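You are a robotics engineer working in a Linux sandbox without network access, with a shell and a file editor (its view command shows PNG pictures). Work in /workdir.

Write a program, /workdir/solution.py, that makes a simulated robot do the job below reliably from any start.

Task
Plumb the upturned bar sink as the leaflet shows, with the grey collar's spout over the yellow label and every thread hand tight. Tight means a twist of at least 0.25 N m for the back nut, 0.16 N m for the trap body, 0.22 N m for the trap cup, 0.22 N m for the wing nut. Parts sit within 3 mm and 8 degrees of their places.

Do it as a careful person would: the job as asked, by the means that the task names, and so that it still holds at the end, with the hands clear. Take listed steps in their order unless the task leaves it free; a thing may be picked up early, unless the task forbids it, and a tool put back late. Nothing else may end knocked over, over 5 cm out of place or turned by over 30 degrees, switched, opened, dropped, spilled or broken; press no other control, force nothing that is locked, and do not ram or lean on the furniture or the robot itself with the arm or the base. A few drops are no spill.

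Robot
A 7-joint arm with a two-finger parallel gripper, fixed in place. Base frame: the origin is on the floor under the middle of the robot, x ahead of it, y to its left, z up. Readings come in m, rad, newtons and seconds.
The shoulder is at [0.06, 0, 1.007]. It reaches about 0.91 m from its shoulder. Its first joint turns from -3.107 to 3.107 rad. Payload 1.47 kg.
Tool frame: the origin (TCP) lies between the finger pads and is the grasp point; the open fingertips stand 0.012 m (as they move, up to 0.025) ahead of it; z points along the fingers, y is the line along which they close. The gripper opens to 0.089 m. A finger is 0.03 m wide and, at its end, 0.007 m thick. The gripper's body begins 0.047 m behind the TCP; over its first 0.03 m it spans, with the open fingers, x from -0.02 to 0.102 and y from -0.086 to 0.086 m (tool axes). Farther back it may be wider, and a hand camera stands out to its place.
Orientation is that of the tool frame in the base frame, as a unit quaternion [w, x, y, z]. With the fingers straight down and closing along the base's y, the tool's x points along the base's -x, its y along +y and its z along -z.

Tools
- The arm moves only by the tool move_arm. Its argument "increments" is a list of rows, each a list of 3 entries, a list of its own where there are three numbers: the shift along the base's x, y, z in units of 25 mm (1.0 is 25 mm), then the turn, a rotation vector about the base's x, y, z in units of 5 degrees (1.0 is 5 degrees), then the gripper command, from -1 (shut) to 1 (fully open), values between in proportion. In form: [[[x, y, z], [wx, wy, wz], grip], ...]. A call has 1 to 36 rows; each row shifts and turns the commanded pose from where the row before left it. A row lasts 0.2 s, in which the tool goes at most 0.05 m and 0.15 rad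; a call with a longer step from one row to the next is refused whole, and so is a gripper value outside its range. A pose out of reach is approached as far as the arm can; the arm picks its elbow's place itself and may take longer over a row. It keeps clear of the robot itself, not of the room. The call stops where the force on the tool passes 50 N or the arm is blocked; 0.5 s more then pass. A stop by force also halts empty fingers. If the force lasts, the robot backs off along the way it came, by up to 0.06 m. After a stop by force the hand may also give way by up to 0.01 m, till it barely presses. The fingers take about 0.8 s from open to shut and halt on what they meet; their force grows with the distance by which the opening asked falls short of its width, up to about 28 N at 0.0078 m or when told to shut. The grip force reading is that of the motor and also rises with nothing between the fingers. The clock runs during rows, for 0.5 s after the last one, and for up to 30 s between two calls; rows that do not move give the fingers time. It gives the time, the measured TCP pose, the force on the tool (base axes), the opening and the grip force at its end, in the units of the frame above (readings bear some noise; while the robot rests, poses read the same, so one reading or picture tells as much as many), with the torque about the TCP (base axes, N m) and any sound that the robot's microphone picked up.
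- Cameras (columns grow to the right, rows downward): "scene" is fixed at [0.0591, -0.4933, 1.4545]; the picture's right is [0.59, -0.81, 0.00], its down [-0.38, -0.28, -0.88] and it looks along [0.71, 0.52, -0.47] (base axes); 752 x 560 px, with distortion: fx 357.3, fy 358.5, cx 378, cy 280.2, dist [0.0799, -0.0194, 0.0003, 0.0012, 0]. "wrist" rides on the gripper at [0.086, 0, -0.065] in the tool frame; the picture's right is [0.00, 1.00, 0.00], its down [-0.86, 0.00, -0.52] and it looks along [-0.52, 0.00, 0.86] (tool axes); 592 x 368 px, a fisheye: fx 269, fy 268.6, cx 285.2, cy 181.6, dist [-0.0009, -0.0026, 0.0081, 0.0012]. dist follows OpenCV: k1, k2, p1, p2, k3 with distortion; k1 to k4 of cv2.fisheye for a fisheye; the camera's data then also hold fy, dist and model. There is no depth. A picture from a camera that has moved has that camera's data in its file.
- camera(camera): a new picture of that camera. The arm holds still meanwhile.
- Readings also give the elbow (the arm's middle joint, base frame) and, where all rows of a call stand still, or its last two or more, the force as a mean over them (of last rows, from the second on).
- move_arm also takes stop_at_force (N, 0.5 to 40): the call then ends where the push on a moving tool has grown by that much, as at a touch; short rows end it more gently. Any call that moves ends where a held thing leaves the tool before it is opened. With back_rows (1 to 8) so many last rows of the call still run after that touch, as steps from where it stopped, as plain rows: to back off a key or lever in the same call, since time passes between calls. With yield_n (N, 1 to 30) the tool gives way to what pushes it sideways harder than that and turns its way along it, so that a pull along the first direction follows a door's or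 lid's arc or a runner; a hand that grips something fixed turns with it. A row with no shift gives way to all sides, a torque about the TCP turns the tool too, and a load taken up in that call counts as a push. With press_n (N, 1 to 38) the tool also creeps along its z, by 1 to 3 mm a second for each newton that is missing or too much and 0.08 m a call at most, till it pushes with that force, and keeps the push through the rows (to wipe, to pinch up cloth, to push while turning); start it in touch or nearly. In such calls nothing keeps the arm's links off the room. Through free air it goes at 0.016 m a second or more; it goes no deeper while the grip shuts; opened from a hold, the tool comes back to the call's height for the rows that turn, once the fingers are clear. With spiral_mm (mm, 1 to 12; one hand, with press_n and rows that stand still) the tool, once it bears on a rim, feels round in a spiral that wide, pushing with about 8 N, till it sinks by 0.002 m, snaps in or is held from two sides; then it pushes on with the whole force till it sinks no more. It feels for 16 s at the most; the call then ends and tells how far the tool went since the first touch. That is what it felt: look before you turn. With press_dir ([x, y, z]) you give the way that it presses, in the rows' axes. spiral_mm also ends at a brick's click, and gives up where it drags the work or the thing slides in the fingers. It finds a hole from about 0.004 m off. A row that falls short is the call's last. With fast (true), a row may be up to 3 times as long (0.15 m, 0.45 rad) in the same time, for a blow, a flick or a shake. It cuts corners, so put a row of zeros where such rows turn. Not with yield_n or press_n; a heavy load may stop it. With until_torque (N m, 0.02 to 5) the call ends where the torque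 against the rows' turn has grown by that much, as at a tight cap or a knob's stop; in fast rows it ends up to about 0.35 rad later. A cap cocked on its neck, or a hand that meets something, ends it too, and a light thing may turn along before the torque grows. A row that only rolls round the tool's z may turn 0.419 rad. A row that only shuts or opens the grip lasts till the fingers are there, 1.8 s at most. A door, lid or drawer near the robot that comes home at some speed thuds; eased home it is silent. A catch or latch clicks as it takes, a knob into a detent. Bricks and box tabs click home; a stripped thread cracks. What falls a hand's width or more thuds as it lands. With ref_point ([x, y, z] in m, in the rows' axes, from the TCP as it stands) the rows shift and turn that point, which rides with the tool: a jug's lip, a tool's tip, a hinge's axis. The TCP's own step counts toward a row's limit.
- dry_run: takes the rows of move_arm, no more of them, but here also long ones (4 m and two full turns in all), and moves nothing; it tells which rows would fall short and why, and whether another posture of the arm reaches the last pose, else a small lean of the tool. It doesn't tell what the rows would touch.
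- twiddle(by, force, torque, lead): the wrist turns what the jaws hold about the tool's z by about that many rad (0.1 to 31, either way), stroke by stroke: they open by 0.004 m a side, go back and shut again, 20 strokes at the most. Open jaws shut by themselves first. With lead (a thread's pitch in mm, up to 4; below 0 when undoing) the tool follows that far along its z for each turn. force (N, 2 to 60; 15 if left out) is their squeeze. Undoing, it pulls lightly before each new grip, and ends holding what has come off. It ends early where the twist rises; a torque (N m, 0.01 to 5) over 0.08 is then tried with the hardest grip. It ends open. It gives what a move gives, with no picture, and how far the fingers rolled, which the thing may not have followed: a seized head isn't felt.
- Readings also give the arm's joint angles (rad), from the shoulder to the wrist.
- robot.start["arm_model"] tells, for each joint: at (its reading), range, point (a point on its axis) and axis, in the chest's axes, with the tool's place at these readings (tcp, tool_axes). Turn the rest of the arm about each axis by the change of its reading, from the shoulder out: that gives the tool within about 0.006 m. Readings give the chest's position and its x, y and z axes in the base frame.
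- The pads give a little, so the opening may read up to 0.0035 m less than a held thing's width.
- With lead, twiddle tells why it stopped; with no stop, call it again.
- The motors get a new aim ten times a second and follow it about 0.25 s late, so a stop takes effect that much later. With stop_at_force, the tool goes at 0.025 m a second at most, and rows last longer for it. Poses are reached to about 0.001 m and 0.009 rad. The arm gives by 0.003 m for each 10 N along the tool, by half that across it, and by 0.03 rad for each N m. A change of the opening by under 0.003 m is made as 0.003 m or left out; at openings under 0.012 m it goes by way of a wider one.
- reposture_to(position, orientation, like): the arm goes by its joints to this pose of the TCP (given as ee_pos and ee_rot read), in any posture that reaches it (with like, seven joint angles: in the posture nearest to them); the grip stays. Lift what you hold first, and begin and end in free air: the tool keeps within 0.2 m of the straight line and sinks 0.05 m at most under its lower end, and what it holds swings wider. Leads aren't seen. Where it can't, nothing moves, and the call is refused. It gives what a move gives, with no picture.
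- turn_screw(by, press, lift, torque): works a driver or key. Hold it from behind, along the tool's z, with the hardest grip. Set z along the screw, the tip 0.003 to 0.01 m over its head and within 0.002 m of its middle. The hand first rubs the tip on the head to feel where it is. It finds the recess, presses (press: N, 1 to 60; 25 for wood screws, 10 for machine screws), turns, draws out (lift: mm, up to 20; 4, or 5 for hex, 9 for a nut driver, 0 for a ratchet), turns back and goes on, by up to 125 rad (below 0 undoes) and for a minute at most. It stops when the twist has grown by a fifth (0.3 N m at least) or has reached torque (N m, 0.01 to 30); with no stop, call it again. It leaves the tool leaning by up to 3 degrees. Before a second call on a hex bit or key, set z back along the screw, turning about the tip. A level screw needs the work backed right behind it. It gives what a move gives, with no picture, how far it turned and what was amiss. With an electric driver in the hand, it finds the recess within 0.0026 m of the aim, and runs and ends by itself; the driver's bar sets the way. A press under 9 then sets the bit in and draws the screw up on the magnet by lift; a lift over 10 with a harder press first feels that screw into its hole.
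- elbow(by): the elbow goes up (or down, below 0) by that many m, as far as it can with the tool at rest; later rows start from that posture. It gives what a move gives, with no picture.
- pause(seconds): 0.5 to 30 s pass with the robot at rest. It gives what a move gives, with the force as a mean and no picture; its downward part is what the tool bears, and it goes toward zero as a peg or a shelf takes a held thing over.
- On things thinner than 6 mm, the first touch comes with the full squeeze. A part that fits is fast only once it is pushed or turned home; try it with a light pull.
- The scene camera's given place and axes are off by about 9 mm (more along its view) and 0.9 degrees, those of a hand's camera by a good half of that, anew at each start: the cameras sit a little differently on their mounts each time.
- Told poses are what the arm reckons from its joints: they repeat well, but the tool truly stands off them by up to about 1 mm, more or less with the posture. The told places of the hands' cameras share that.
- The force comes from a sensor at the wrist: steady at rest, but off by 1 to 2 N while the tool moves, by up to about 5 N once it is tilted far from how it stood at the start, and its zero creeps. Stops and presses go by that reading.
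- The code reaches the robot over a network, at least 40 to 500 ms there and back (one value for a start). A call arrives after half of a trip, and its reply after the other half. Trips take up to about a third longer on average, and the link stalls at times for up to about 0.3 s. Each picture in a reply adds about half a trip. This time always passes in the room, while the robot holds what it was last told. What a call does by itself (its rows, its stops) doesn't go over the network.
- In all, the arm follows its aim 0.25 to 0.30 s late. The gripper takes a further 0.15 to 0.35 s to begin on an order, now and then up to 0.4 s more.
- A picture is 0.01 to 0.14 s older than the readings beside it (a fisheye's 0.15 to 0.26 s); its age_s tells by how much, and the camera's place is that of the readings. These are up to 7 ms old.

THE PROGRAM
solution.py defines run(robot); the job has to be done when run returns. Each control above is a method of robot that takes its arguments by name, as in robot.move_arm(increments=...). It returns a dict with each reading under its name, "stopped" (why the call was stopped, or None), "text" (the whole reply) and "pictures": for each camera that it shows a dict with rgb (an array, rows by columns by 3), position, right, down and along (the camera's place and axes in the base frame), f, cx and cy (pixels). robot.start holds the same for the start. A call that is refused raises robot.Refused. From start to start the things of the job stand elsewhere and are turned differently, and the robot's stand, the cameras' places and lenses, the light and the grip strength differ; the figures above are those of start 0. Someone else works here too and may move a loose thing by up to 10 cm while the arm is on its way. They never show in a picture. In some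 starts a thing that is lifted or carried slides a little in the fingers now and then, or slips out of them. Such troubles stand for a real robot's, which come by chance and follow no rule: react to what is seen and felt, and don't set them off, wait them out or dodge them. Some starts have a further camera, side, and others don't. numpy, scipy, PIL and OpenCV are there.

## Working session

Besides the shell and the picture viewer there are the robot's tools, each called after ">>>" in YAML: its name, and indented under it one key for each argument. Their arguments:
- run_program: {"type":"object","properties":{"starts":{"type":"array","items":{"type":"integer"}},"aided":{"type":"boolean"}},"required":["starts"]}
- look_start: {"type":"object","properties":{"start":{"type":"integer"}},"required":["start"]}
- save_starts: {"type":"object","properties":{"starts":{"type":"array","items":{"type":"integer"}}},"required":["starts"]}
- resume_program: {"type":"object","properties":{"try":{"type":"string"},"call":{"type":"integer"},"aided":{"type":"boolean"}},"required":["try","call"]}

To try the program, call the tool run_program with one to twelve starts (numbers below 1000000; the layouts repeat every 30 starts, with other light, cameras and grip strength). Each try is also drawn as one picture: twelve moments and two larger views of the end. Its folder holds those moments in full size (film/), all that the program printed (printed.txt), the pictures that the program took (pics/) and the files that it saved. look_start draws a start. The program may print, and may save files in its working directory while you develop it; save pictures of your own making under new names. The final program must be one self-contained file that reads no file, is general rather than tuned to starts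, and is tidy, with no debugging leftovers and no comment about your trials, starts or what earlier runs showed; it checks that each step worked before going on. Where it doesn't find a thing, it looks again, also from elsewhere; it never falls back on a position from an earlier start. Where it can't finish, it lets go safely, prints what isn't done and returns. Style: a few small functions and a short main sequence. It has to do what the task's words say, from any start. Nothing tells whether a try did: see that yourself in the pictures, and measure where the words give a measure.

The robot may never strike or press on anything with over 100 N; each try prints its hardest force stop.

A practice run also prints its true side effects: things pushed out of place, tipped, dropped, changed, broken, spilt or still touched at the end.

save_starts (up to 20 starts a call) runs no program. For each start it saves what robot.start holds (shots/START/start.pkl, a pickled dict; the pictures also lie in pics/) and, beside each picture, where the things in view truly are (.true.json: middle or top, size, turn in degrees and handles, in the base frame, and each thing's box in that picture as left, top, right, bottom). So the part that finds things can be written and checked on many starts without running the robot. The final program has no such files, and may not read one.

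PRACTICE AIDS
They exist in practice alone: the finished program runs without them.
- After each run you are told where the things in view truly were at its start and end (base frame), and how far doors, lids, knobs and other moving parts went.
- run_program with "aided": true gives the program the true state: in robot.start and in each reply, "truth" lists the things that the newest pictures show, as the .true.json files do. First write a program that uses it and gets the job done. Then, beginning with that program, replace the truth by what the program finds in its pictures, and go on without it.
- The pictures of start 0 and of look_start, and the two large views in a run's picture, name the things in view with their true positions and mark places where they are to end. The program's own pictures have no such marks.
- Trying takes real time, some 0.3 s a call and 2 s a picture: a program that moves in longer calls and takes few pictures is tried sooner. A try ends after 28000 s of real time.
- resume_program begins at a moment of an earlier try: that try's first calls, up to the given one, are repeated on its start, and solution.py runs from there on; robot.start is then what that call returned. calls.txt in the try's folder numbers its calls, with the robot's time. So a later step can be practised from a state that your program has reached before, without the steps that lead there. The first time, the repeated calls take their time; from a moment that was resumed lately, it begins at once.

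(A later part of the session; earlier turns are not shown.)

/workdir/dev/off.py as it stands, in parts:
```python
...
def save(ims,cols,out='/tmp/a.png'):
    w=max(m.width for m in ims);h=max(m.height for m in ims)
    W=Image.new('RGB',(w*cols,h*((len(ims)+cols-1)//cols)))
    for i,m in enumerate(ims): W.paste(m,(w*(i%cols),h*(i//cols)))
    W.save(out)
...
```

```bash
cd /workdir; cat src/6_*
```

```text
# ---------------------------------------------------------------- fitting

ATTEMPTS = 10
FIRST_STROKE = 1.2      # turned under a light push, so that a thread catches
FORK = 0.013            # opening of the fingers astride the wing nut's wings
FORK_PLAY = 0.3         # by which the hand then leads the wings
HUB_SECTOR = 0.75       # a hand on the wing nut's hub clears the bowl within this turn from the sink's long axis
LAST_STRETCH = 2.4      # of a thread, in which the twist may rise
PUSHES = [(0, 22), (1.57, 25), (0.8, 30), (-0.8, 38)]      # turn of the hand, force


def facings(bench, step):
    """Yaws in which the hand may work at a step's place, the best first: at the tail, the way that a held part is going."""
    sink = bench.poses[SINK]
    if step.part is WING_NUT:
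        return heading(sink) + FIRST_STROKE - HUB_SECTOR + np.array([0, np.pi])
    if step.post:
        return heading(sink) + np.array([0, -0.1, 0.1, -0.2, 0.2, -0.3, 0.3, -0.45, 0.45])
    way = (sink - bench.arm.aim)[:3, 3] * bool(bench.held)
    yaws = bench.arm.bearing(sink[:3, 3]) + np.array([0, 0.6, -0.6, 1.2, -1.2, 1.8, -1.8])
    return sorted(yaws, key=lambda yaw: -way @ frame((), yaw)[:3, 0])


def roomiest(bench, step, tools, width, turns=(0,)):
    """Of some poses, the first that the arm reaches with room for the hand and for some turns of the wrist, or None."""
    arm, but = bench.arm, () if step.post else (SINK,)
    tools = [tool for tool in tools if arm.reaches(tool) and max(abs(arm.posture(tool)[6] + turns)) < WRIST_LIMIT + 0.05]
    rooms = [min(bench.clearance(arm.balls(tool, width) + (0, 0, 0.005, 0), but), 0.006) for tool in tools]
    return tools[np.argmax(rooms)] if tools and max(rooms) > -0.002 else None


def approach(bench, step, hold, spare=0.0):
    """The tool pose at which the held part comes to rest on its place with some turn of the wrist to spare, or None."""
    foot = bench.post(step, step.rests)
    if step.yaw is None:
        tools = [hold.tool(foot, yaw) for yaw in facings(bench, step)]
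    else:
        tools = [frame(foot, heading(bench.poses[SINK]) + step.yaw) @ inv(hold.inside)]
    return roomiest(bench, step, tools, hold.opening, (-spare, FIRST_STROKE * bool(step.turn) + spare))


def sight_post(bench, step, tool, mouth):
    """Come to over a tool pose at a step's place and follow the sink by a mouth there. Gives the picture."""
    if step.post and not bench.held:
        bring(bench, raised(tool, bench.cruise(0) - tool[2, 3]))
        bench.track_sink(bench.look(), mouth)
        bench.arm.move(tool)
    else:
        back = 0 if step.post else 0.068 if step.part is BODY and bench.held else 0.05     # to see past what is held
        bring(bench, tool @ frame((-back, 0, 0)))
    view = bench.look()
    bench.track_sink(view, mouth)
    return view


def line_up(bench, step):
    """Carry the held part to just over its place. Gives the pose at which it will rest."""
    arm, hold = bench.arm, bench.held
    goal = approach(bench, step, hold)
    if goal is None:
        raise Trouble("the hand finds no room at its place")
    check_hold(bench, sight_post(bench, step, raised(goal, step.rim - step.rests + 0.045), step.mouth))
    if step.yaw is None:
        goal = hold.tool(bench.post(step, step.rests), heading(goal))
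    else:
        goal = frame(bench.post(step, step.rests), heading(bench.poses[SINK]) + step.yaw) @ inv(hold.inside)
    if step.part.soft:
        goal = hooked(goal, hold)
    arm.move(raised(goal, step.rim - step.rests + 0.025), step=0.015)
    above = raised(goal, step.rim - step.rests + 0.007 + 0.005 * step.part.soft)
    arm.move(above, step=0.01, stop_at_force=5)
    arm.settle(above, hold.inside[:3, 3])
    return goal


def lower(bench, step, goal):
    """Let a rigid part down over its post, feeling for the way if it catches."""
    arm, hold = bench.arm, bench.held

    def high():
        return (arm.pose @ hold.inside)[2, 3] > step.rests + 0.002

    arm.feel(goal, step=0.002)
    if high():
        arm.send((0, 0, 0), (0, 0, 0), 8, press_n=4)
    if high() and (arm.pose @ hold.inside)[2, 3] > step.rim - 0.004:
        arm.send((0, 0, 0), (0, 0, 0), 3, press_n=8, spiral_mm=3)
    if high():
        arm.feel(raised(arm.pose, goal[2, 3] - arm.pose[2, 3] - 0.003), 10, step=0.002)
    if high():
        raise Trouble("it does not go down over its place")
    felt = (arm.pose @ hold.inside)[:2, 3] - bench.post(step, 0)[:2]
    bench.poses[SINK] = frame(felt) @ bench.poses[SINK]


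def hooked(tool, hold):
    """The tool pose that slants a ring about its middle, its free side lower than the fingertips and a little beyond the post."""
    side, middle = np.sign(hold.inside[1, 3]), frame(hold.inside[:3, 3])
    slant = np.interp(tip(hold.width) - middle[2, 3], (0.002, 0.005), (0.17, 0.25))
    return tool @ middle @ frame((0, 0.002 * side, 0), 0, 0, slant * side) @ inv(middle)


def hook_on(bench, step, goal):
    """Lower a slanted rubber ring till the finger in it is on the rim, draw its free side against the post and let go.
    Gives the direction of the side that was held."""
    arm, hold = bench.arm, bench.held
    back = unit((goal[:3, 3] - carry(goal, hold.inside[:3, 3] * (0, 1, 0))) * (1, 1, 0))
    arm.feel(raised(goal, -0.005), 3, step=0.002)
    note("hook", step.part, arm.pose @ hold.inside, tips=1000 * (carry(arm.pose, (0, 0, tip(hold.width)))[2] - step.rim), past=1000 * (tip(hold.width) - hold.inside[2, 3]))
    if carry(arm.pose, (0, 0, tip(hold.width)))[2] > step.rim + 0.0065:
        raise Trouble("it does not go over its post")
    arm.go(frame(0.003 * back) @ raised(goal, (arm.pose - goal)[2, 3]), step=0.001)
    arm.feel(raised(arm.aim, -0.003), 3, step=0.002)
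    let_go(bench)
    return back


def level_ring(bench, step, high_side):
    """Stroke the high side of a hooked ring outwards and down off the rim with a fingertip."""
    arm = bench.arm
    end = hand(bench.post(step, step.rim - 0.004 + tip(step.push)), heading(arm.aim))
    start = frame(-0.005 * high_side) @ raised(end, 0.013)
    arm.move(raised(arm.aim, 0.015))
    arm.move(raised(start, 0.005), step.push, still=2)
    arm.settle(raised(start, 0.005), (0, 0, 0))
    if not arm.feel(start, 12):
        arm.feel(end, 12, step=0.0015)
    note("push", BOWL, arm.pose, over=1000 * (arm.pose - end)[2, 3])
    arm.go(raised(end, 0.02), step=0.015)


def put_on(bench, step):
    """Bring a step's part onto its post, start its thread if it has one, and let go."""
    arm = bench.arm
    fetch(bench, step)
    goal = line_up(bench, step)
    if step.part.soft:
        level_ring(bench, step, hook_on(bench, step, goal))
        return
    lower(bench, step, goal)
    if step.turn:
        foot = carry(arm.pose, bench.held.inside[:3, 3]) - arm.pose[:3, 3]
        arm.roll(FIRST_STROKE, 0.12, press_n=4, until_torque=0.15, ref_point=foot.tolist())
    bench.turned = FIRST_STROKE
    let_go(bench)


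def foot_height(bench, step):
    """How far down its thread a part has come."""
    return step.rests + (step.seat - step.rests) * min(bench.turned / step.turn, 1) if step.turn else step.seat


def look_again(bench, step):
    """Follow the sink with the part on its post. Gives the picture."""
    arm, part, foot = bench.arm, step.part, foot_height(bench, step)
    top = max(step.rim + 0.005, foot + part.height)
    tool = roomiest(bench, step, [hand(bench.post(step, top + 0.065), yaw) for yaw in facings(bench, step)], arm.width)
    if tool is None:
        raise Trouble("the hand finds no room at its place")
    mouth = step.mouth if part.crown is None else placed(part.crown, frame((0, 0, foot - TABLE)))
    return sight_post(bench, step, tool, mouth)


def aim_spout(bench, felt):
    """Feel that the collar is on its seat, unless that has been felt, and turn it till its spout is seen over the label."""
    step = next(step for step in STEPS if step.part is COLLAR)
    arm, part, yaw = bench.arm, step.part, heading(bench.poses[SINK]) + step.yaw
    seated, opening = frame(bench.post(step, step.seat), yaw), part.width + 0.015
    place = carry(seated, (0, 0, part.tips + tip(part.width)))
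    grip = roomiest(bench, step, [hand(place, yaw + turn) for turn in (0, 0.25, -0.25, 0.5, -0.5)], opening, (-0.25, 0.25))
    if grip is None:
        raise Trouble("the hand finds no room at its place")
    for attempt in range(6):
        arm.travel(raised(grip, 0.08), bench.cruise(), opening)
        pose, share = trace(bench.look(), part.outline, seated, 0.003, np.arange(-0.5, 0.5, 0.03))
        off = np.clip(wrap(heading(pose) - yaw), -0.25, 0.25)
        note("spout", part, pose, share=share, off=np.degrees(off))
        if (felt or attempt) and share >= 0.25 and abs(off) < 0.045:
            return
        if not attempt:
            grip = hand(place, heading(grip) + off)
        if share < 0.25 or arm.feel(grip) or not arm.clamp(part.width):
            raise Trouble("it is not on its seat")
        arm.roll(off, 0.05)
        arm.grip(opening)
        grip = hand(place, heading(arm.pose))
    raise Trouble("its spout does not come over the label")


def push_home(bench, step):
    """Push a part down with the fingertips until it is felt on its seat, harder and from other sides if it sticks."""
    arm, part, facing = bench.arm, step.part, heading(bench.arm.aim)
    top = step.seat + part.height
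    for turn, force in PUSHES:
        sides = [hand(bench.post(step, top + tip(step.push)), facing + turn * part.soft - flip) for flip in (0, np.pi)]
        goal = roomiest(bench, step, sorted(sides, key=lambda side: abs(wrap(heading(side) - facing))), step.push)
        if goal is None:
            continue
        clear = raised(goal, max(step.rim - top, 0) + 0.015)
        arm.roll(arm.posture(goal)[6] - arm.joints[6])
        arm.move(clear, step.push, still=2)
        arm.settle(clear, (0, 0, 0))
        arm.feel(raised(goal, -0.0004 * force - 0.002), force)
        over = arm.pose[2, 3] - tip(arm.opening) - top
        note("push", part, arm.pose, over=1000 * over)
        if arm.go(clear, step.push + 0.012, step=0.015):
            arm.move(clear, step=0.015)
        if abs(over) < 0.0022:
            return
        if over < 0:
            raise Trouble("it is not on its post")
    raise Trouble("it does not go down to its seat")


def stroke(bench, step, zero, length):
    """Turn on by a length or to the wrist's limit: briskly up to the thread's last stretch, then slowly, and in small
    steps once the twist rises. Tells whether the thread is tight."""
    arm, end, opening = bench.arm, bench.turned + length, bench.arm.opening
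    lead, small_steps = (step.rests - step.seat) / step.turn, 0
    free_run = min(step.turn - LAST_STRETCH - bench.turned, length, WRIST_LIMIT - arm.joints[6])
    if free_run > 0.2:
        bench.turned += arm.roll(free_run, 0.25, lead, until_torque=0.15)
    for _ in range(90):
        room = min(end - bench.turned, WRIST_LIMIT - arm.joints[6])
        slipped, tight = arm.opening < opening - 0.006, arm.twist - zero >= step.twist
        if slipped or tight or room < 0.05:
            return tight and not slipped
        small_steps = 9 if arm.stopped or arm.twist - zero > 0.09 else small_steps - 1
        if small_steps > 0:
            bench.turned += arm.roll(0.02, still=2)
        else:
            bench.turned += arm.roll(min(room, 2.3), 0.065, lead, until_torque=0.08)
    return False


def round_strokes(bench, step):
    """Turn the open hand back, grip a round part and turn it on, again and again. Tells each time whether it is tight."""
    arm, part = bench.arm, step.part
    arm.grip(part.width + 0.013)
    while True:
        arm.roll(-WRIST_LIMIT - arm.joints[6])
        goal = hand(bench.post(step, foot_height(bench, step) + part.tips + tip(part.width)), heading(arm.aim))
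        arm.move(raised(goal, max((arm.aim - goal)[2, 3], 0)))
        arm.move(goal, stop_at_force=6)
        arm.settle(goal, (0, 0, 0))
        zero = arm.twist
        if not arm.clamp(part.width):
            raise Trouble("it is not on its place")
        tight = stroke(bench, step, zero, 2 * WRIST_LIMIT)
        note("stroke", step.part, arm.pose, turned=bench.turned, twist=arm.twist - zero)
        arm.grip(part.width + 0.013)
        yield tight


def find_wings(bench, step, view):
    """The yaw of the wing nut on its stud."""
    part = step.part
    seen = trace(view, part.outline, frame(bench.post(step, foot_height(bench, step))), 0.003, part.yaws(0.1))[0]
    note("wings", part, seen)
    if likeness([view], bench.white_point, part.colour, placed(circle(0.0067, 0.011), seen)[None, :, :3]).mean() < 0.1:
        raise Trouble("it is not on its post")
    return heading(seen)


def go_astride(bench, step, yaws, opening, tips):
    """Lift the fingers over the wing nut, turn back and let their tips down to a height in the first of some yaws in
    which they pass its wings. Gives the twist that the free hand reads."""
    arm, foot = bench.arm, foot_height(bench, step)
    high, low = (bench.post(step, foot + z + tip(opening)) for z in (0.0255, tips))
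    arm.move(raised(arm.aim, max(high[2] - arm.aim[2, 3], 0)))
    start = (arm.joints[6] + wrap(heading(arm.pose) - yaws[0]) + WRIST_LIMIT) % np.pi - WRIST_LIMIT
    arm.roll(start - arm.joints[6])
    for yaw in heading(arm.aim) + np.subtract(yaws, yaws[0]):
        arm.move(hand(high, yaw), opening, still=2, stop_at_force=8)
        zero = arm.twist
        if not arm.feel(hand(low, yaw)) or arm.pose[2, 3] < low[2] + 0.002:
            return zero
    raise Trouble("the fingers do not go astride its wings")


def wing_strokes(bench, step, wings):
    """Spin the wing nut, whose wings lie along some yaw, with the fingertips loosely astride them; in the last stretch,
    grip its hub wherever the bowl leaves room. Tells after each stroke whether it is tight."""
    arm, part = bench.arm, step.part
    entry, opening = heading(bench.poses[SINK]) + HUB_SECTOR, part.width + 0.007
    while True:
        free_run = max(step.turn - LAST_STRETCH - bench.turned, 0)
        room = (wings - FORK_PLAY - entry + 2 * HUB_SECTOR) % np.pi
        if free_run or not 0.2 < room < 2 * HUB_SECTOR + 0.1:
            zero = go_astride(bench, step, wings - np.array([0, 0.3, 0.6, -0.3, -0.6]), FORK, 0.0125)
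            least = free_run + FORK_PLAY
            tight = stroke(bench, step, zero, least + (heading(arm.pose) - least - entry) % np.pi)
            note("stroke", step.part, arm.pose, turned=bench.turned, twist=arm.twist - zero)
            bench.turned += arm.roll(-FORK_PLAY)
            wings = heading(arm.pose)
        else:
            zero = go_astride(bench, step, [wings - FORK_PLAY], opening, part.tips)
            if not arm.clamp(part.width):
                raise Trouble("it is not on its post")
            seating = arm.roll(room, 0.13, until_torque=0.15)
            bench.turned += seating
            tight = stroke(bench, step, zero, room - seating)
            note("stroke", step.part, arm.pose, turned=bench.turned, twist=arm.twist - zero, hub=wrap(2 * (heading(arm.pose) - entry + HUB_SECTOR)) / 2)
            arm.grip(opening)
            wings = heading(arm.pose) + FORK_PLAY
        yield tight


def tighten(bench, step, view):
    """Screw a part down stroke by stroke until the wrist feels the twist asked."""
    strokes = wing_strokes(bench, step, find_wings(bench, step, view)) if step.part is WING_NUT else round_strokes(bench, step)
    limit, tight = max(bench.turned, step.turn) + 10, False
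    for tight in islice(strokes, 25):
        if tight or bench.turned > limit:
            break
    if not tight or bench.turned < 0.75 * step.turn:
        raise Trouble("its thread does not run to a tight seat")


def finish(bench, step):
    """Bring a part that is on its post to its seat."""
    bench.top = max(bench.top, step.rests + step.part.height)
    view = look_again(bench, step)
    if step.push:
        push_home(bench, step)
    if step.part in (COLLAR, GASKETS[1]):       # the push on the upper gasket may turn the collar under it
        aim_spout(bench, felt=step.part is not COLLAR)
    if step.turn:
        tighten(bench, step, view)


def free_hand(bench):
    arm = bench.arm
    arm.aim = arm.pose
    if bench.held and arm.holds:
        set_aside(bench)
    elif arm.holds:
        arm.grip(arm.opening + 0.012)
    bench.held = None


def fit(bench, step):
    """Do a step. After any trouble, look at the whole table again. A part that was let go on its post is twice taken
    to be there, and so is one that lies nowhere else."""
    bench.turned, bench.in_vain, bench.missed, bench.before, bench.after, on_post = 0.0, [], [], [], [], 0
    for attempt in range(ATTEMPTS):
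        try:
            if attempt or not bench.form(step.part):
                free_hand(bench)
                bench.survey((0, 0.12, -0.12)[attempt % 3], step.part if attempt and not bench.form(step.part) else None)
            if not on_post and (bench.form(step.part) or seek(bench, step)):
                put_on(bench, step)
                on_post = 2
            finish(bench, step)
        except Exception as trouble:        # besides a Trouble: a refused call, or a fit that fails on a poor picture
            print(f"{step.part.name}: {trouble}")
            on_post = max(on_post - 1, 0)
        else:
            bench.loose.remove(step.part)
            bench.stack.append((step.plan, step.seat + step.part.height))
            note("fitted", step.part, None)
            return True
    return False


def withdraw(bench):
    """Put down whatever is still held, and lift the hand clear."""
    arm = bench.arm
    try:
        free_hand(bench)
    except (Trouble, arm.robot.Refused):
        arm.feel(raised(arm.pose, TABLE - arm.pose[2, 3]), 3, step=0.02)
        arm.grip(arm.opening + 0.012)
    for pose in arm.way_up(arm.pose, bench.cruise(0.06)):
        arm.go(pose)


def run(robot):
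    bench, to_do = Bench(Arm(robot)), list(STEPS)
    while to_do and fit(bench, to_do[0]):
        to_do.pop(0)
    withdraw(bench)
    print(f"Not done: {', '.join(step.part.name for step in to_do)}" if to_do else "All parts are fitted.")
```

```bash
cd /workdir; ls runs | tail -50; ls runs/070_start425 runs/070_start425/pics | head -80; cat dev/sheet.py; cat dev/sum.py | head -60
```

```text
066_start382
066_start385
066_start388
067_start390
067_start391
067_start392
067_start393
067_start394
067_start395
067_start396
067_start397
067_start398
067_start399
067_start400
067_start401
068_start402
068_start403
068_start404
068_start405
068_start406
068_start407
068_start408
068_start409
068_start410
068_start411
068_start412
068_start413
069_start414
069_start415
069_start416
069_start417
069_start418
069_start419
069_start420
069_start421
069_start422
070_start423
070_start424
070_start425
070_start426
070_start427
070_start428
070_start429
070_start430
070_start431
071_start404
071_start409
071_start420
071_start425
071_start428
runs/070_start425:
calls.txt
film
film.png
pics
printed.txt
solution.py

runs/070_start425/pics:
000_scene.json
000_scene.png
000_side.json
000_side.png
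000_wrist.json
000_wrist.png
003_wrist.json
003_wrist.png
007_wrist.json
007_wrist.png
010_wrist.json
010_wrist.png
014_wrist.json
014_wrist.png
017_wrist.json
017_wrist.png
021_wrist.json
021_wrist.png
024_wrist.json
024_wrist.png
028_wrist.json
028_wrist.png
031_wrist.json
031_wrist.png
035_wrist.json
035_wrist.png
039_wrist.json
039_wrist.png
042_wrist.json
042_wrist.png
047_wrist.json
047_wrist.png
052_wrist.json
052_wrist.png
069_wrist.json
069_wrist.png
084_wrist.json
084_wrist.png
086_wrist.json
086_wrist.png
101_wrist.json
101_wrist.png
103_wrist.json
103_wrist.png
106_wrist.json
106_wrist.png
112_wrist.json
112_wrist.png
128_wrist.json
128_wrist.png
131_wrist.json
131_wrist.png
134_wrist.json
134_wrist.png
138_wrist.json
138_wrist.png
141_wrist.json
141_wrist.png
145_wrist.json
145_wrist.png
148_wrist.json
148_wrist.png
152_wrist.json
152_wrist.png
154_wrist.json
154_wrist.png
156_wrist.json
156_wrist.png
165_wrist.json
165_wrist.png
176_wrist.json
import sys,glob
from PIL import Image, ImageDraw
def sheet(fs,out,cols=3,scale=1,crop=None):
    ims=[]
    for f in fs:
        m=Image.open(f).convert('RGB')
        if crop: m=m.crop(crop)
        m=m.resize((int(m.width*scale),int(m.height*scale)),Image.BICUBIC)
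        ImageDraw.Draw(m).text((3,3),f.split('/')[-1] if 'pics' in f else f[-40:],fill=(255,255,0)); ims.append(m)
    w=max(m.width for m in ims);h=max(m.height for m in ims)
    W=Image.new('RGB',(w*cols,h*((len(ims)+cols-1)//cols)))
    for i,m in enumerate(ims): W.paste(m,(w*(i%cols),h*(i//cols)))
    W.save(out)
if __name__=='__main__':
    fs=sorted(glob.glob(sys.argv[1]))
    a,b=int(sys.argv[2]),int(sys.argv[3])
    sheet(fs[a:b],'/tmp/a.png',int(sys.argv[4]) if len(sys.argv)>4 else 3,float(sys.argv[5]) if len(sys.argv)>5 else 1,eval(sys.argv[6]) if len(sys.argv)>6 else None)
# one compact block per run: sum.py PREFIX [regex of ## tags to show]
import sys,glob,re
pat=sys.argv[2] if len(sys.argv)>2 else None
for d in sorted(glob.glob(f'/workdir/runs/{sys.argv[1]}*')):
    n=0;t=0;out=[]
    for l in open(d+'/log.txt'):
        m=re.match(r'(\d+) ([\d.]+)? ?',l)
        if m: n=int(m.group(1)); t=m.group(2) or t
        if l.startswith('@@') or l.startswith('REFUSED') or (pat and l.startswith('##') and re.search(pat,l)):
            l=re.sub(r'; the commanded.*','',l.rstrip()); l=re.sub(r'(?<![\d])0\.(\d)',r'.\1',l); l=re.sub(r' +',' ',l).replace(', ',' ')
            out.append(f'  {n} {l[3:170]}')
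    print(d.split('/')[-1],f'n={n} t={t}'); print('\n'.join(out))
```

```bash
cd /workdir; cat src/1_*
```

```text
"""Plumb an upturned bar sink as its leaflet shows, by the wrist camera and by touch.

Poses are 4 x 4 matrices in the base frame; lengths are in m, angles in rad.
"""
from contextlib import suppress
from dataclasses import dataclass, replace
from functools import partial
from itertools import islice, product

import cv2
import numpy as np
from numpy.linalg import inv, norm
from scipy.optimize import least_squares
from scipy.spatial import ConvexHull
from scipy.spatial.transform import Rotation


class Trouble(Exception):
    """A step did not work."""


# ---------------------------------------------------------------- geometry

def frame(pos, yaw=0.0, pitch=0.0, roll=0.0):
    pose = np.eye(4)
    pose[:3, :3] = Rotation.from_euler("ZYX", [yaw, pitch, roll]).as_matrix()
    pose[:len(pos), 3] = pos
    return pose


def hand(pos, yaw, tilt=0.0, roll=0.0):
    """A tool pose: fingers down, the camera on the side of yaw, leaning back by tilt."""
    return frame(pos, yaw, -tilt, np.pi + roll)


def leaning(lean, x, z=0.0, spin=0.0):
    """The frame of a thing that has its foot at x and z, is spun about its axis and leans towards x."""
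    return frame((x, 0, z), 0, lean) @ frame((), spin)


def nudge(change):
    """The pose made of a shift and a rotation vector."""
    pose = frame(change[:3])
    pose[:3, :3] = Rotation.from_rotvec(change[3:]).as_matrix()
    return pose


def between(start, end):
    """The shift and the rotation vector that lead from one pose to another."""
    return np.r_[(end - start)[:3, 3], Rotation.from_matrix(end[:3, :3] @ start[:3, :3].T).as_rotvec()]


def raised(pose, by):
    return frame((0, 0, by)) @ pose


def carry(pose, points):
    return np.asarray(points) @ pose[:3, :3].T + pose[:3, 3]


def unit(vectors):
    return vectors / (norm(vectors, axis=-1, keepdims=True) + 1e-12)


def wrap(angle):
    return (angle + np.pi) % (2 * np.pi) - np.pi


def heading(pose):
    return np.arctan2(pose[1, 0], pose[0, 0])


def slant_of(pose):
    return np.arcsin(min(norm(pose[2, :2]), 1))


def grid(centre, reach, cell, z=0.0):
    steps = np.arange(-round(reach / cell), round(reach / cell) + 1) * cell
    x, y = np.meshgrid(steps + centre[0], steps + centre[1])
    return np.dstack([x, y, np.full_like(x, z)])


def outside(boxes, points):
    """Distance in plan from rounded boxes, each (x, y, half length, half width, rounding)."""
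    gaps = []
    for x, y, half_x, half_y, rounding in boxes:
        beyond = abs(points[..., :2] - (x, y)) - (half_x, half_y)
        gaps.append(norm(np.maximum(beyond, 0), axis=-1) + np.minimum(beyond.max(-1), 0) - rounding)
    return np.min(gaps, axis=0)


def disc(radius, x=0.0):
    return [(x, 0, 0, 0, radius)]


# An outline has one row for each point of an edge: the point, its tangent, the side that it is seen from
# and, where the point lies on the axis of a rod, the rod's radius.

UP, DOWN, OUT, IN = (0, 1), (0, -1), (1, 0), (-1, 0)


def circle(radius, z, side=UP):
    """A level circle that is seen from one side."""
    angles = np.linspace(0, 2 * np.pi, 60, endpoint=False)
    out = np.c_[np.cos(angles), np.sin(angles), 0 * angles]
    return np.hstack([radius * out + (0, 0, z), np.cross((0, 0, 1), out), side[0] * out + (0, 0, side[1]), 0 * out[:, :1]])


def line(start, end, z, count):
    start, end = np.r_[start, z], np.r_[end, z]
    return np.hstack([np.linspace(start, end, count), np.tile([*unit(end - start), 0, 0, 1, 0], (count, 1))])


def rod(start, end, radius, count):
    axis = unit(np.subtract(end, start))
    return np.array([[*point, *(side * axis), 0, 0, 0, radius] for point in np.linspace(start, end, count) for side in (1, -1)])


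def rectangle(x0, x1, half, z, corner, count):
    return np.vstack([line((x0 + corner, y), (x1 - corner, y), z, count) for y in (-half, half)]
                     + [line((x, corner - half), (x, half - corner), z, count) for x in (x0, x1)])


def ring(radius, bore, height):
    """The edges of a flat ring, as its rounded corners show them."""
    return np.vstack([circle(radius, height), circle(bore, height - 0.0004),
                      circle(radius, 0.0003, OUT), circle(bore, 0.0005, IN)])


def flanks(radius, foot, top):
    return rod((0, 0, foot + 0.002), (0, 0, top - 0.002), radius, round((top - foot) / 0.003))


def pipe_end(radius, bore, z, side):
    return np.vstack([circle(radius, z, OUT), circle(radius, z, side), circle(bore, z, side)])


def stub(radius, end, count):
    """A pipe that sticks out of a round part."""
    return np.vstack([rod((0, 0, 0.034), (0, 0, end - 0.002), radius, count), circle(radius, end, OUT)])


def placed(outline, pose):
    rot = pose[:3, :3].T
    return np.hstack([carry(pose, outline[:, :3]), outline[:, 3:6] @ rot, outline[:, 6:9] @ rot, outline[:, 9:]])


# ---------------------------------------------------------------- the things of the job

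TABLE = 0.74
FLANGE = 0.744
RAILS = 0.756
BOWL_TOP = 0.84

# Brightness, red over blue and green over both, as logarithms against the table's colour: middle and spread.
COLOURS = {
    "table": ((0, 0, 0), (9, 0.12, 9)),
    "blue": ((0, -0.7, 0), (9, 0.3, 9)),
    "red": ((0, 1.15, -0.27), (9, 0.5, 0.14)),
    "brass": ((0, 1.35, 0.34), (9, 0.85, 0.24)),
    "yellow": ((0.2, 1.35, 0.44), (0.5, 0.5, 0.16)),
    "wood": ((0, 0.78, 0.06), (9, 0.25, 0.06)),
    "white": ((0.4, 0.3, 0), (0.7, 0.13, 0.08)),
    "steel": ((0.2, 0.27, 0), (9, 0.13, 0.08)),
    "grey": ((-0.2, 0.19, 0), (0.7, 0.09, 0.08)),
    "black": ((-0.9, 0.35, 0), (0.45, 0.3, 0.1)),
}
PALE = ("white", "steel", "grey")       # these do not stand out against the sink


@dataclass(eq=False)
class Shape:
    """How a thing looks and what room it takes, in its own frame."""
    name: str
    colour: str
    boxes: list                 # its plan
    height: float
    levels: tuple = (0,)        # heights at which the plan is looked for
    bore: float = 0.0
    period: float = 0.0         # the turn after which it looks the same, 0 if round
    outline: np.ndarray = None
    origin: float = 0.0         # height of its frame over what it lies on

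    @property
    def radius(self):
        return max(np.hypot(abs(x) + half_x, abs(y) + half_y) + rounding for x, y, half_x, half_y, rounding in self.boxes)

    def yaws(self, step):
        return np.arange(0, self.period, step) if self.period else [0]


@dataclass(eq=False)
class Part(Shape):
    """A shape that is picked up."""
    width: float = 0.0          # between the fingers
    tips: float = 0.0           # height of the fingertips in its frame
    grip_x: float = 0.0
    sides: tuple = (0,)         # 0: it is taken across its width; 1 or -1: by its wall on that side
    along: bool = False         # the fingers have to lie along its x
    spare_grips: tuple = ()     # for a tight spot, each as grip_x, the hand's turn against its x, and width
    becomes: Shape = None       # if it is not upright: what it is once the hand has tipped it
    laid: np.ndarray = None     # the frame of that in this one
    tilt: float = 0.0           # of the hand that takes it for that
    crown: np.ndarray = None    # its round top edges, if it hides the mouth that it goes on

    @property
    def soft(self):
        return 0 not in self.sides


@dataclass
class Step:
    """Where a part goes. Heights are those of the part's foot."""
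    part: Part
    post: float                 # place of the stud or the tail along the sink's x
    mouth: np.ndarray           # outline of what it goes over or into
    rim: float                  # height of that mouth
    rests: float                # where it stops when lowered
    seat: float                 # where it ends
    yaw: float = None           # its turn against the sink, if that matters
    turn: float = 0.0           # length of its thread
    twist: float = 0.0          # torque to tighten it to
    push: float = None          # opening of the fingers that push it home

    @property
    def plan(self):
        """The room that the fitted part takes in the sink's frame; one with a spout is turned half round."""
        if self.yaw is None:
            return disc(self.part.radius, self.post)
        return [(-x, -y, half_x, half_y, rounding + 0.004) for x, y, half_x, half_y, rounding in self.part.boxes]


def rubber(name, colour, bore, height):
    return Part(name, colour, disc(0.029), height, (height,), bore, outline=ring(0.029, bore, height - 0.0007),
                width=0.058, tips=0.001, sides=(1, -1))


LABEL_EDGE = rectangle(-0.069, -0.047, 0.02, 0.1002, 0.002, 10)
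FLANGE_EDGE = rectangle(-0.1147, 0.1847, 0.1147, 0.0027, 0.03, 30)
TAIL_EDGE = circle(0.01775, 0.156)
NECK_EDGE = np.vstack([circle(0.0221, 0.0735), circle(0.0167, 0.0734)])
BODY_EDGE = np.vstack([NECK_EDGE, circle(0.0278, 0.0575, OUT), rod((0, -0.036, 0.0425), (0, -0.058, 0.0425), 0.0155, 12)])
TUBE_EDGE = np.vstack([circle(0.0159, 0.075), circle(0.01275, 0.075)])
CUP_EDGE = circle(0.0283, 0.052)

SINK = Shape("sink", "steel", [(0.035, 0, 0.135, 0.1, 0.015)], 0.004, (0.003,), period=2 * np.pi,
             outline=np.vstack([TAIL_EDGE, LABEL_EDGE, FLANGE_EDGE]))
LABEL = Shape("label", "yellow", [(-0.058, 0, 0.011, 0.02, 0)], 0.1, (0.1,))
BOWL = Shape("bowl", "steel", [(0, 0, 0.047, 0.047, 0.05)], 0.1)
REST = Shape("seal rest", "wood", [(0, 0, 0.075, 0.075, 0)], 0.004, (0.008,), period=np.pi / 2)
TRACK = 0.038       # from the rest's middle to that of each pair of rails
REST_RAILS = [(0, track + y, 0.07, 0.003, 0) for track in (-TRACK, TRACK) for y in (-0.012, 0.012)]
LEAFLET = Shape("leaflet", "white", [(0, 0, 0.21, 0.011, 0)], 0.03, (0.01,), period=np.pi)

WASHER = Part("blue washer", "blue", disc(0.021), 0.004, (0.004,), 0.0045, outline=ring(0.0208, 0.0045, 0.0034),
              width=0.042, tips=-0.002)
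DISC = Part("clamp disc", "steel", disc(0.022), 0.009, (0.001, 0.009), outline=ring(0.0216, 0.0053, 0.0089),
            width=0.044, tips=0.002)
WING_NUT = Part("wing nut", "brass", disc(0.009) + [(0, 0, 0.02, 0.002, 0)], 0.02, (0.005, 0.015), period=np.pi,
                outline=np.vstack([ring(0.0085, 0.0049, 0.011)] + [line((0.013 * x, y), (0.019 * x, y), 0.018, 6)
                                                                   for x in (-1, 1) for y in (-0.002, 0.002)]),
                width=0.018, tips=0.004, along=True)
GASKETS = [rubber(f"{which} black gasket", "black", 0.022, 0.005) for which in ("lower", "upper")]
COLLAR = Part("overflow collar", "grey", disc(0.028) + [(0.04, 0, 0.016, 0.0085, 0)], 0.018, (0.002, 0.016), 0.022,
              period=2 * np.pi, width=0.056, tips=0.004, sides=(0, 1, -1),
              outline=np.vstack([ring(0.028, 0.0218, 0.017), placed(stub(0.0085, 0.056, 15), leaning(np.pi / 2, 0, 0.009))]))
NUT = Part("back nut", "white", disc(0.028), 0.012, (0.001, 0.012), 0.0215, outline=ring(0.028, 0.0218, 0.0109),
           width=0.056, tips=0.0025)
BODY = Part("trap body", "white", disc(0.028) + [(0, -0.04, 0.015, 0.0205, 0)], 0.074, (0.03, 0.055),
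            period=2 * np.pi, outline=BODY_EDGE, width=0.0453, tips=0.061, crown=NECK_EDGE)
SEAL = rubber("red seal", "red", 0.0235, 0.004)
TUBE = Part("dip tube", "grey", disc(0.016), 0.075, (0.002, 0.04, 0.075),
            outline=np.vstack([TUBE_EDGE, circle(0.0159, 0, OUT)]), width=0.0318, tips=0.055, crown=TUBE_EDGE)
CUP = Part("trap cup", "white", disc(0.029), 0.057, (0.002, 0.052), width=0.057, tips=0.035,
           outline=np.vstack([CUP_EDGE, circle(0.0283, 0, OUT)]), crown=CUP_EDGE)


def fallen(part, edges, lie, boxes, height, **rest):
    """A part as it lies when it is not upright; unless laid says otherwise, the hand tips it the whole way back."""
    usual = dict(period=2 * np.pi, along=True, width=part.width, becomes=part, laid=lie)
    return Part(part.name, part.colour, boxes, height, outline=placed(edges, lie), **usual | rest)


def lying_body(spin, origin=0.028):
    """The body on its side, with its spout spun by so much from straight down."""
    spout = [(0.0135, 0.045 * np.sign(spin), 0.015, 0.0155, 0)] * bool(spin)
    return fallen(BODY, WHOLE_BODY, leaning(np.pi / 2, -0.029, 0, np.pi / 2 + spin),
                  [(0, 0, 0.029, 0.028, 0), (0.037, 0, 0.008, 0.0225, 0)] + spout, 0.029,
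                  origin=origin, tips=-0.011, grip_x=0.047, spare_grips=((-0.022, 0, 0.057), (0.008, np.pi / 2, 0.074)))


def lying_wing_nut(lean, x, z):
    """The wing nut on its side, with its foot at x and z."""
    return fallen(WING_NUT, WHOLE_WING_NUT, leaning(lean, x, z, np.pi / 2),
                  [(-0.0045, 0, 0.007, 0.009, 0), (0.003, 0, 0.006, 0.02, 0)], 0.022, levels=(0.009,), width=0.04, tips=0.002,
                  grip_x=0.007, spare_grips=((-0.001, np.pi / 2, 0.021),), tilt=-0.35, laid=leaning(1.57, x, z, np.pi / 2))


WHOLE_BODY = np.vstack([pipe_end(0.0227, 0.0168, 0.074, UP), flanks(0.0227, 0.06, 0.074), circle(0.0283, 0.058, OUT),
                        flanks(0.028, 0, 0.058), pipe_end(0.028, 0.022, 0, DOWN),
                        placed(stub(0.0155, 0.0605, 25), frame((0, 0, 0.0425), 0, 0, np.pi / 2))])
WHOLE_CUP = np.vstack([circle(0.025, 0.057, OUT), flanks(0.0285, 0, 0.051), pipe_end(0.0285, 0.023, 0, DOWN)])
WHOLE_TUBE = np.vstack([pipe_end(0.0159, 0.01275, 0.075, UP), flanks(0.0159, 0, 0.075), pipe_end(0.0159, 0.01275, 0, DOWN)])
WHOLE_DISC = np.vstack([pipe_end(0.0216, 0.0053, 0.009, UP), pipe_end(0.0216, 0.0053, 0, DOWN)])
WHOLE_WING_NUT = np.vstack([pipe_end(0.0085, 0.0049, 0, DOWN), circle(0.0085, 0.011, OUT)]
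                           + [placed(rectangle(*span, 0.008, 0.001, 0.001, 15), frame((0, 0, 0.0116), 0, 0, -np.pi / 2))
                              for span in ((-0.0196, -0.0077), (0.0077, 0.0196))])

LYING_BODY, STILTED_BODY = lying_body(-1.36), lying_body(0, 0.0605)
PROPPED_BODY = fallen(BODY, WHOLE_BODY, leaning(0.68, -0.028, 0.018, np.pi / 2), [(0, 0, 0.036, 0.022, 0.006)], 0.073,
                      levels=(0.033, 0.053), width=0.057, tips=0.042)
UPTURNED_BODY = fallen(BODY, WHOLE_BODY, leaning(2.72, -0.01, 0.077, np.pi / 2), disc(0.029), 0.08, levels=(0.045, 0.075),
                       width=0.057, tips=0.051, becomes=STILTED_BODY, laid=leaning(1.15, 0.002, 0.0505))
HEADSTANDING_BODY = fallen(BODY, WHOLE_BODY, leaning(np.pi, 0, 0.074), disc(0.029), 0.074, levels=(0.045, 0.074), width=0.057,
                           tips=0.053, spare_grips=((0, np.pi / 2, 0.057),), becomes=LYING_BODY, laid=leaning(1.3, 0, 0.045))
LYING_CUP = fallen(CUP, WHOLE_CUP, leaning(np.pi / 2, -0.026), [(0, 0, 0.026, 0.0285, 0), (0.028, 0, 0.003, 0.025, 0)], 0.029,
                   origin=0.0285, tips=-0.011, grip_x=0.024, spare_grips=((-0.02, 0, 0.057), (0.0025, np.pi / 2, 0.057)),
                   laid=leaning(1.38, -0.026))
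UPTURNED_CUP = fallen(CUP, WHOLE_CUP, leaning(np.pi, 0, 0.057), disc(0.029), 0.057, levels=(0.057,), bore=0.02, period=0,
                      along=False, tips=0.031, becomes=LYING_CUP, laid=leaning(1.3, 0, 0.03))
LYING_TUBE = fallen(TUBE, WHOLE_TUBE, leaning(np.pi / 2, -0.0375), [(0, 0, 0.0375, 0.016, 0)], 0.016, period=np.pi,
                    origin=0.016, tips=-0.009, grip_x=0.033, spare_grips=((0, 0, 0.0318), (0, np.pi / 2, 0.075)))
STANDING_DISC = fallen(DISC, WHOLE_DISC, leaning(np.pi / 2, -0.0045), [(0, 0, 0.0045, 0.022, 0)], 0.022, levels=(0, 0.01),
                       period=np.pi, origin=0.022, tips=-0.012, spare_grips=((-0.018, 0, 0.044),),
                       laid=leaning(0.85, -0.014, -0.012))

# The ways in which a part may lie about, the usual one first.
FORMS = {part: [part] for part in (WASHER, SEAL, *GASKETS, NUT, COLLAR)} | {
    DISC: [DISC, STANDING_DISC],
    CUP: [CUP, LYING_CUP, UPTURNED_CUP],
    BODY: [LYING_BODY, BODY, lying_body(1.36), PROPPED_BODY, UPTURNED_BODY, HEADSTANDING_BODY, STILTED_BODY],
    WING_NUT: [WING_NUT, lying_wing_nut(2.23, -0.0075, 0.014), lying_wing_nut(1.57, -0.0095, 0.0095)],
    TUBE: [TUBE, LYING_TUBE]}

STUD = 0.145
ON_TAIL = dict(post=0, mouth=TAIL_EDGE, rim=0.896)
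ON_STUD = dict(post=STUD, mouth=FLANGE_EDGE, rim=0.774)
ON_NECK = dict(post=0, mouth=placed(NECK_EDGE, frame((0, 0, 0.142))), rim=0.956)
STEPS = [
    Step(WASHER, **ON_STUD, rests=0.747, seat=0.744, push=0.022),
    Step(DISC, **ON_STUD, rests=0.748, seat=0.748, push=0.022),
    Step(WING_NUT, **ON_STUD, rests=0.7645, seat=0.757, turn=38.0, twist=0.32),
    Step(GASKETS[0], **ON_TAIL, rests=0.896, seat=0.840, push=0.048),
    Step(COLLAR, **ON_TAIL, rests=0.845, seat=0.845, yaw=3.16),
    Step(GASKETS[1], **ON_TAIL, rests=0.896, seat=0.863, push=0.048),
    Step(NUT, **ON_TAIL, rests=0.875, seat=0.868, turn=19.0, twist=0.36),
    Step(BODY, **ON_TAIL, rests=0.889, seat=0.882, yaw=np.pi, turn=19.0, twist=0.26),
    Step(SEAL, **ON_NECK, rests=0.956, seat=0.940, push=0.051),
    Step(TUBE, **ON_NECK, rests=0.9065, seat=0.9065, push=0.02),
    Step(CUP, 0, placed(TUBE_EDGE, frame((0, 0, 0.1665))), 0.9815, rests=0.9535, seat=0.944, turn=19.0, twist=0.32),
]
```

```bash
cd /workdir; cat src/3_*
```

```text
# ---------------------------------------------------------------- the arm

WRIST_LIMIT = 2.9       # of the last joint, either way
SQUEEZE = 0.011         # the fingers are told to shut by this much less than a part's width
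CAMERA = (0.086, 0, -0.065)
CROSSING = 0.56         # the wrist keeps within this radius while the arm swings round


def tip(width):
    """How far the fingertips stand ahead of the TCP at an opening."""
    return np.sqrt(0.055 ** 2 - (width / 2 - 0.009) ** 2) - 0.0297


def hand_balls(width, tool):
    """Balls that cover the fingers, the gripper and the camera at a tool pose, each as its middle and radius."""
    finger = [(x, width / 2 + y, z, radius) for x in (-0.011, 0, 0.011) for y, z, radius in (
        (0.004, tip(width) - 0.004, 0.004), (0.006, tip(width) - 0.018, 0.007), (0.013, -0.02, 0.012), (0.029, -0.04, 0.013))]
    body = [(0, 0.035, -0.075, 0.03), (0, 0, -0.13, 0.045), (0.045, 0, -0.1, 0.025), (0.086, 0, -0.085, 0.027)]
    balls = np.vstack([np.array(finger + body) * (1, side, 1, 1) for side in (1, -1)])
    return np.c_[carry(tool, balls[:, :3]), balls[:, 3]]


class Arm:
    """The robot, with the pose that it was last told (aim) and the one that it reads (pose)."""

    def __init__(self, robot):
        self.robot, start = robot, robot.start
        model, chest = start["arm_model"], frame(start["chest position"])
        chest[:3, :3] = np.transpose(start["chest axes"])
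        self.zero, self.limits = np.array(model["at"]), np.array(model["range"]).T
        self.pivots, self.axes = carry(chest, model["point"]), unit(np.array(model["axis"]) @ chest[:3, :3].T)
        self.tool = frame(carry(chest, model["tcp"]))
        self.tool[:3, :3] = chest[:3, :3] @ np.transpose(model["tool_axes"])
        self.width = start["opening"]
        self.read(start)
        self.aim = self.pose

    def read(self, reply):
        w, x, y, z = reply["ee_rot"]
        self.pose = frame(reply["ee_pos"])
        self.pose[:3, :3] = Rotation.from_quat([x, y, z, w]).as_matrix()
        self.joints, self.opening = np.array(reply["joint angles"]), reply["opening"]
        self.twist, self.stopped = reply["torque"][2], reply["stopped"]
        self.holds = reply["grip_force"] > 0.7 and self.opening > 0.002

    def chain(self, joints):
        """The tool's pose, and each joint's pivot and axis."""
        pose, pivots, axes = np.eye(4), [], []
        turns = Rotation.from_rotvec(self.axes * (joints - self.zero)[:, None]).as_matrix()
        for turn, pivot, axis in zip(turns, self.pivots, self.axes):
            pivots.append(carry(pose, pivot))
            axes.append(pose[:3, :3] @ axis)
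            pose = pose @ np.vstack([np.c_[turn, pivot - turn @ pivot], (0, 0, 0, 1)])
        return pose @ self.tool, np.array(pivots), np.array(axes)

    def bearing(self, pos):
        return np.arctan2(*(pos[:2] - self.pivots[0, :2])[::-1])

    def outwards(self, pose, by):
        return frame(by * unit(pose[:2, 3] - self.pivots[0, :2])) @ pose

    def posture(self, goal, joints=None):
        """Joint angles for a pose, near to some others or else with the elbow up, or None."""
        if joints is None:
            bearing = self.bearing(goal[:3, 3])
            side = np.sign(np.sin(np.arctan2(goal[1, 2], goal[0, 2]) - bearing))
            joints = np.array([bearing, 0.3, 0, 1.5, 0, 1, wrap(bearing - heading(goal))] if goal[2, 2] < -0.3 else
                              [bearing - 0.5 * side, 0.6, 0, 2.1, 1.6 * side, 1.6, -2.8 * side])
        for _ in range(40):
            pose, pivots, axes = self.chain(joints)
            error = between(pose, goal) * (1, 1, 1, 0.3, 0.3, 0.3)
            if norm(error) < 0.0005:
                return joints
            rates = np.r_[np.cross(axes, pose[:3, 3] - pivots).T, 0.3 * axes.T] * (1, 1, 0, 1, 1, 1, 1)
            change = rates.T @ np.linalg.solve(rates @ rates.T + 1e-4 * np.eye(6), error)
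            joints = np.clip(joints + change * min(1, 0.4 / abs(change).max()), *self.limits)
        return None

    def reaches(self, goal):
        """Whether a pose can be held with something to spare in the arm's length and in the wrist."""
        postures = (self.posture(self.outwards(goal, by)) for by in (0.008, 0))
        return all(joints is not None and abs(joints[6]) < WRIST_LIMIT + 0.05 and joints[5] > 0.15 for joints in postures)

    def balls(self, goal, width, joints=None):
        """Balls that cover the hand and the forearm at a pose, with the arm in about some posture."""
        pose, pivots, axes = self.chain(self.posture(goal) if joints is None else joints)
        pivots += (goal - pose)[:3, 3]
        spans = (pivots[3:5], pivots[5] + np.outer((-0.05, 0.05), axes[5]), carry(goal, [(0, 0, -0.15), (0, 0, -0.27)]))
        links = np.vstack([np.linspace(*span, 6) for span in spans])
        return np.vstack([hand_balls(width, goal), np.c_[links, np.full(len(links), 0.045)]])

    def send(self, shift, turn, count, still=0, **options):
        """Shift and turn the aim in some equal rows, then stand still for some. Tells whether the call was stopped."""
        grip = float(np.clip(self.width / 0.0444 - 1, -1, 1))
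        row = [(np.divide(shift, count) / 0.025).tolist(), (np.degrees(turn) / count / 5).tolist(), grip]
        self.read(self.robot.move_arm(increments=[row] * count + [[[0, 0, 0], [0, 0, 0], grip]] * still, **options))
        if self.stopped or "press_n" in options:
            self.aim = self.pose
        else:
            self.aim = frame(self.aim[:3, 3]) @ nudge(np.r_[shift, turn]) @ frame(-self.aim[:3, 3]) @ self.aim
        return bool(self.stopped)

    def go(self, goal, width=None, step=0.04, still=0, **options):
        """Move straight to a pose. Tells whether the call was stopped."""
        self.width = self.width if width is None else width
        shift, turn = np.split(between(self.aim, goal), 2)
        count = int(np.clip(np.ceil(max(norm(shift) / step, norm(turn) / 0.13)), 1, 36 - still))
        return self.send(shift, turn, count, still, **options)

    def move(self, goal, width=None, **options):
        """Move straight through free air, downwards ready to stop at a touch, and once more if the hand ends a little off."""
        if goal[2, 3] < self.aim[2, 3] - 0.002:
            options.setdefault("stop_at_force", 8)
        for _ in range(2):
            stopped = self.go(goal, width, **options)
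            miss = norm((goal - self.pose)[:3, 3])
            if miss < 0.0016 and not stopped:
                return
            self.aim = self.pose
            if stopped or miss > 0.012:
                raise Trouble(f"the hand did not get through ({self.stopped})")

    def feel(self, goal, force=4.0, step=0.003):
        """Move slowly until the pose or a touch. Tells whether it touched."""
        return self.go(goal, step=step, stop_at_force=force)

    def grip(self, width):
        self.go(self.aim, width, still=2)

    def clamp(self, width, curved=False):
        """Shut the fingers on a thing. Tells whether something of that width is between them; a curved wall is
        thinner between the corners of leaning fingers."""
        self.grip(max(width - SQUEEZE, 0))
        return self.holds and self.opening < width + 0.005 and (curved or self.opening > width - 0.005)

    def roll(self, angle, rate=0.4, lead=0.0, **options):
        """Turn the upright hand clockwise as seen from above, by rate in each row, sinking by lead for each rad.
        Gives how far it turned."""
        yaw, wrist = heading(self.pose), self.joints[6]
        self.send((0, 0, -lead * angle), (0, 0, -angle), int(np.clip(np.ceil(abs(angle) / rate), 1, 36)), **options)
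        about = self.joints[6] - wrist
        return about + wrap(yaw - heading(self.pose) - about)

    def settle(self, goal, point):
        """Creep until a point that rides with the tool stands where it does at the goal."""
        for _ in range(4):
            error = carry(goal, point) - carry(self.pose, point)
            if norm(error[:2]) < 0.0004:
                break
            self.send(0.6 * error, (0, 0, 0), 1, still=1)
        self.aim = goal

    def way_up(self, pose, height):
        """Poses that lead from a pose up to a height, drawing in as far as the arm's length asks."""
        way = [pose]
        while way[-1][2, 3] < height - 0.001:
            near_limit = self.posture(self.outwards(way[-1], 0.1)) is None
            above = raised(way[-1], min(height - way[-1][2, 3], 0.07 if near_limit else 1))
            way.append(next((p for p in (self.outwards(above, -by) for by in np.arange(0, 0.12, 0.01))
                             if self.posture(self.outwards(p, 0.008)) is not None), above))
        wrist = norm(carry(way[-1], (0, 0, -0.2))[:2] - self.pivots[0, :2])
        return way[1:] + [self.outwards(way[-1], CROSSING - wrist)] * int(wrist > CROSSING + 0.005)

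    def swing(self, goal, joints, splits=2):
        """Go to a pose by the joints, in two halves if the robot finds no way at once."""
        x, y, z, w = Rotation.from_matrix(goal[:3, :3]).as_quat()
        try:
            self.read(self.robot.reposture_to(position=goal[:3, 3].tolist(), orientation=[w, x, y, z], like=joints.tolist()))
        except self.robot.Refused:
            if not splits:
                raise Trouble("the arm finds no way there") from None
            middle = (self.joints + joints) / 2
            half_way = self.chain(middle)[0]
            self.swing(raised(half_way, (goal - half_way)[2, 3]), middle, splits - 1)
            self.swing(goal, joints, splits - 1)
        self.aim = self.pose if self.stopped else goal
        if self.stopped:
            raise Trouble(f"a move was stopped ({self.stopped})")

    def travel(self, goal, height, width=None):
        """Rise to a height, swing over and come down to a pose, ready to stop at a touch."""
        for pose in self.way_up(self.aim, height):
            self.move(pose)
        first, *rest = [goal, *self.way_up(goal, height)][::-1]
        joints = self.posture(first)
        if joints is None:
            raise Trouble("a pose is out of reach")
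        self.swing(first, joints)
        for pose in rest or [goal]:
            self.move(pose, width, stop_at_force=8)
```

```bash
cd /workdir; python3 - <<'E'
import sys,glob
sys.path.insert(0,'dev')
from sheet import sheet
from PIL import Image, ImageDraw
fs=[]
for s in range(414,432):
    d=glob.glob(f'runs/0[67][09]_start{s}')[0]
    p=sorted(glob.glob(d+'/pics/*_wrist.png'),key=lambda f:int(f.split('/')[-1].split('_')[0]))
    fs.append((s,p[-2]))
W=Image.new('RGB',(6*300,3*260))
for i,(s,f) in enumerate(fs):
    m=Image.open(f).convert('RGB').crop((135,60,435,320)); ImageDraw.Draw(m).text((3,3),str(s),fill=(255,255,0)); W.paste(m,(300*(i%6),260*(i//6)))
W.save('/tmp/a.png')
E
cat runs/070_start425/printed.txt; ls runs/070_start425/pics/*.png | sed 's/.*\///' | tr '\n' ' '
```

```text
clamp disc: the fingers did not close on it
All parts are fitted.
000_scene.png 000_side.png 000_wrist.png 003_wrist.png 007_wrist.png 010_wrist.png 014_wrist.png 017_wrist.png 021_wrist.png 024_wrist.png 028_wrist.png 031_wrist.png 035_wrist.png 039_wrist.png 042_wrist.png 047_wrist.png 052_wrist.png 069_wrist.png 084_wrist.png 086_wrist.png 101_wrist.png 103_wrist.png 106_wrist.png 112_wrist.png 128_wrist.png 131_wrist.png 134_wrist.png 138_wrist.png 141_wrist.png 145_wrist.png 148_wrist.png 152_wrist.png 154_wrist.png 156_wrist.png 165_wrist.png 176_wrist.png 188_wrist.png 202_wrist.png 204_wrist.png 216_wrist.png 232_wrist.png 244_wrist.png 246_wrist.png 366_wrist.png 386_wrist.png 406_wrist.png 414_wrist.png 416_wrist.png 418_wrist.png 426_wrist.png 444_wrist.png 456_wrist.png 460_wrist.png 469_wrist.png 473_wrist.png 493_wrist.png 512_wrist.png 523_wrist.png 525_wrist.png 527_wrist.png 534_wrist.png 565_wrist.png 579_wrist.png 589_wrist.png 636_wrist.png 638_wrist.png 640_wrist.png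 645_wrist.png 670_wrist.png 682_wrist.png 692_wrist.png 746_wrist.png 767_wrist.png 784_wrist.png 792_wrist.png 794_wrist.png 796_wrist.png 803_wrist.png 815_wrist.png 823_wrist.png 831_wrist.png 833_wrist.png 835_wrist.png 839_wrist.png 851_wrist.png 861_wrist.png 
```

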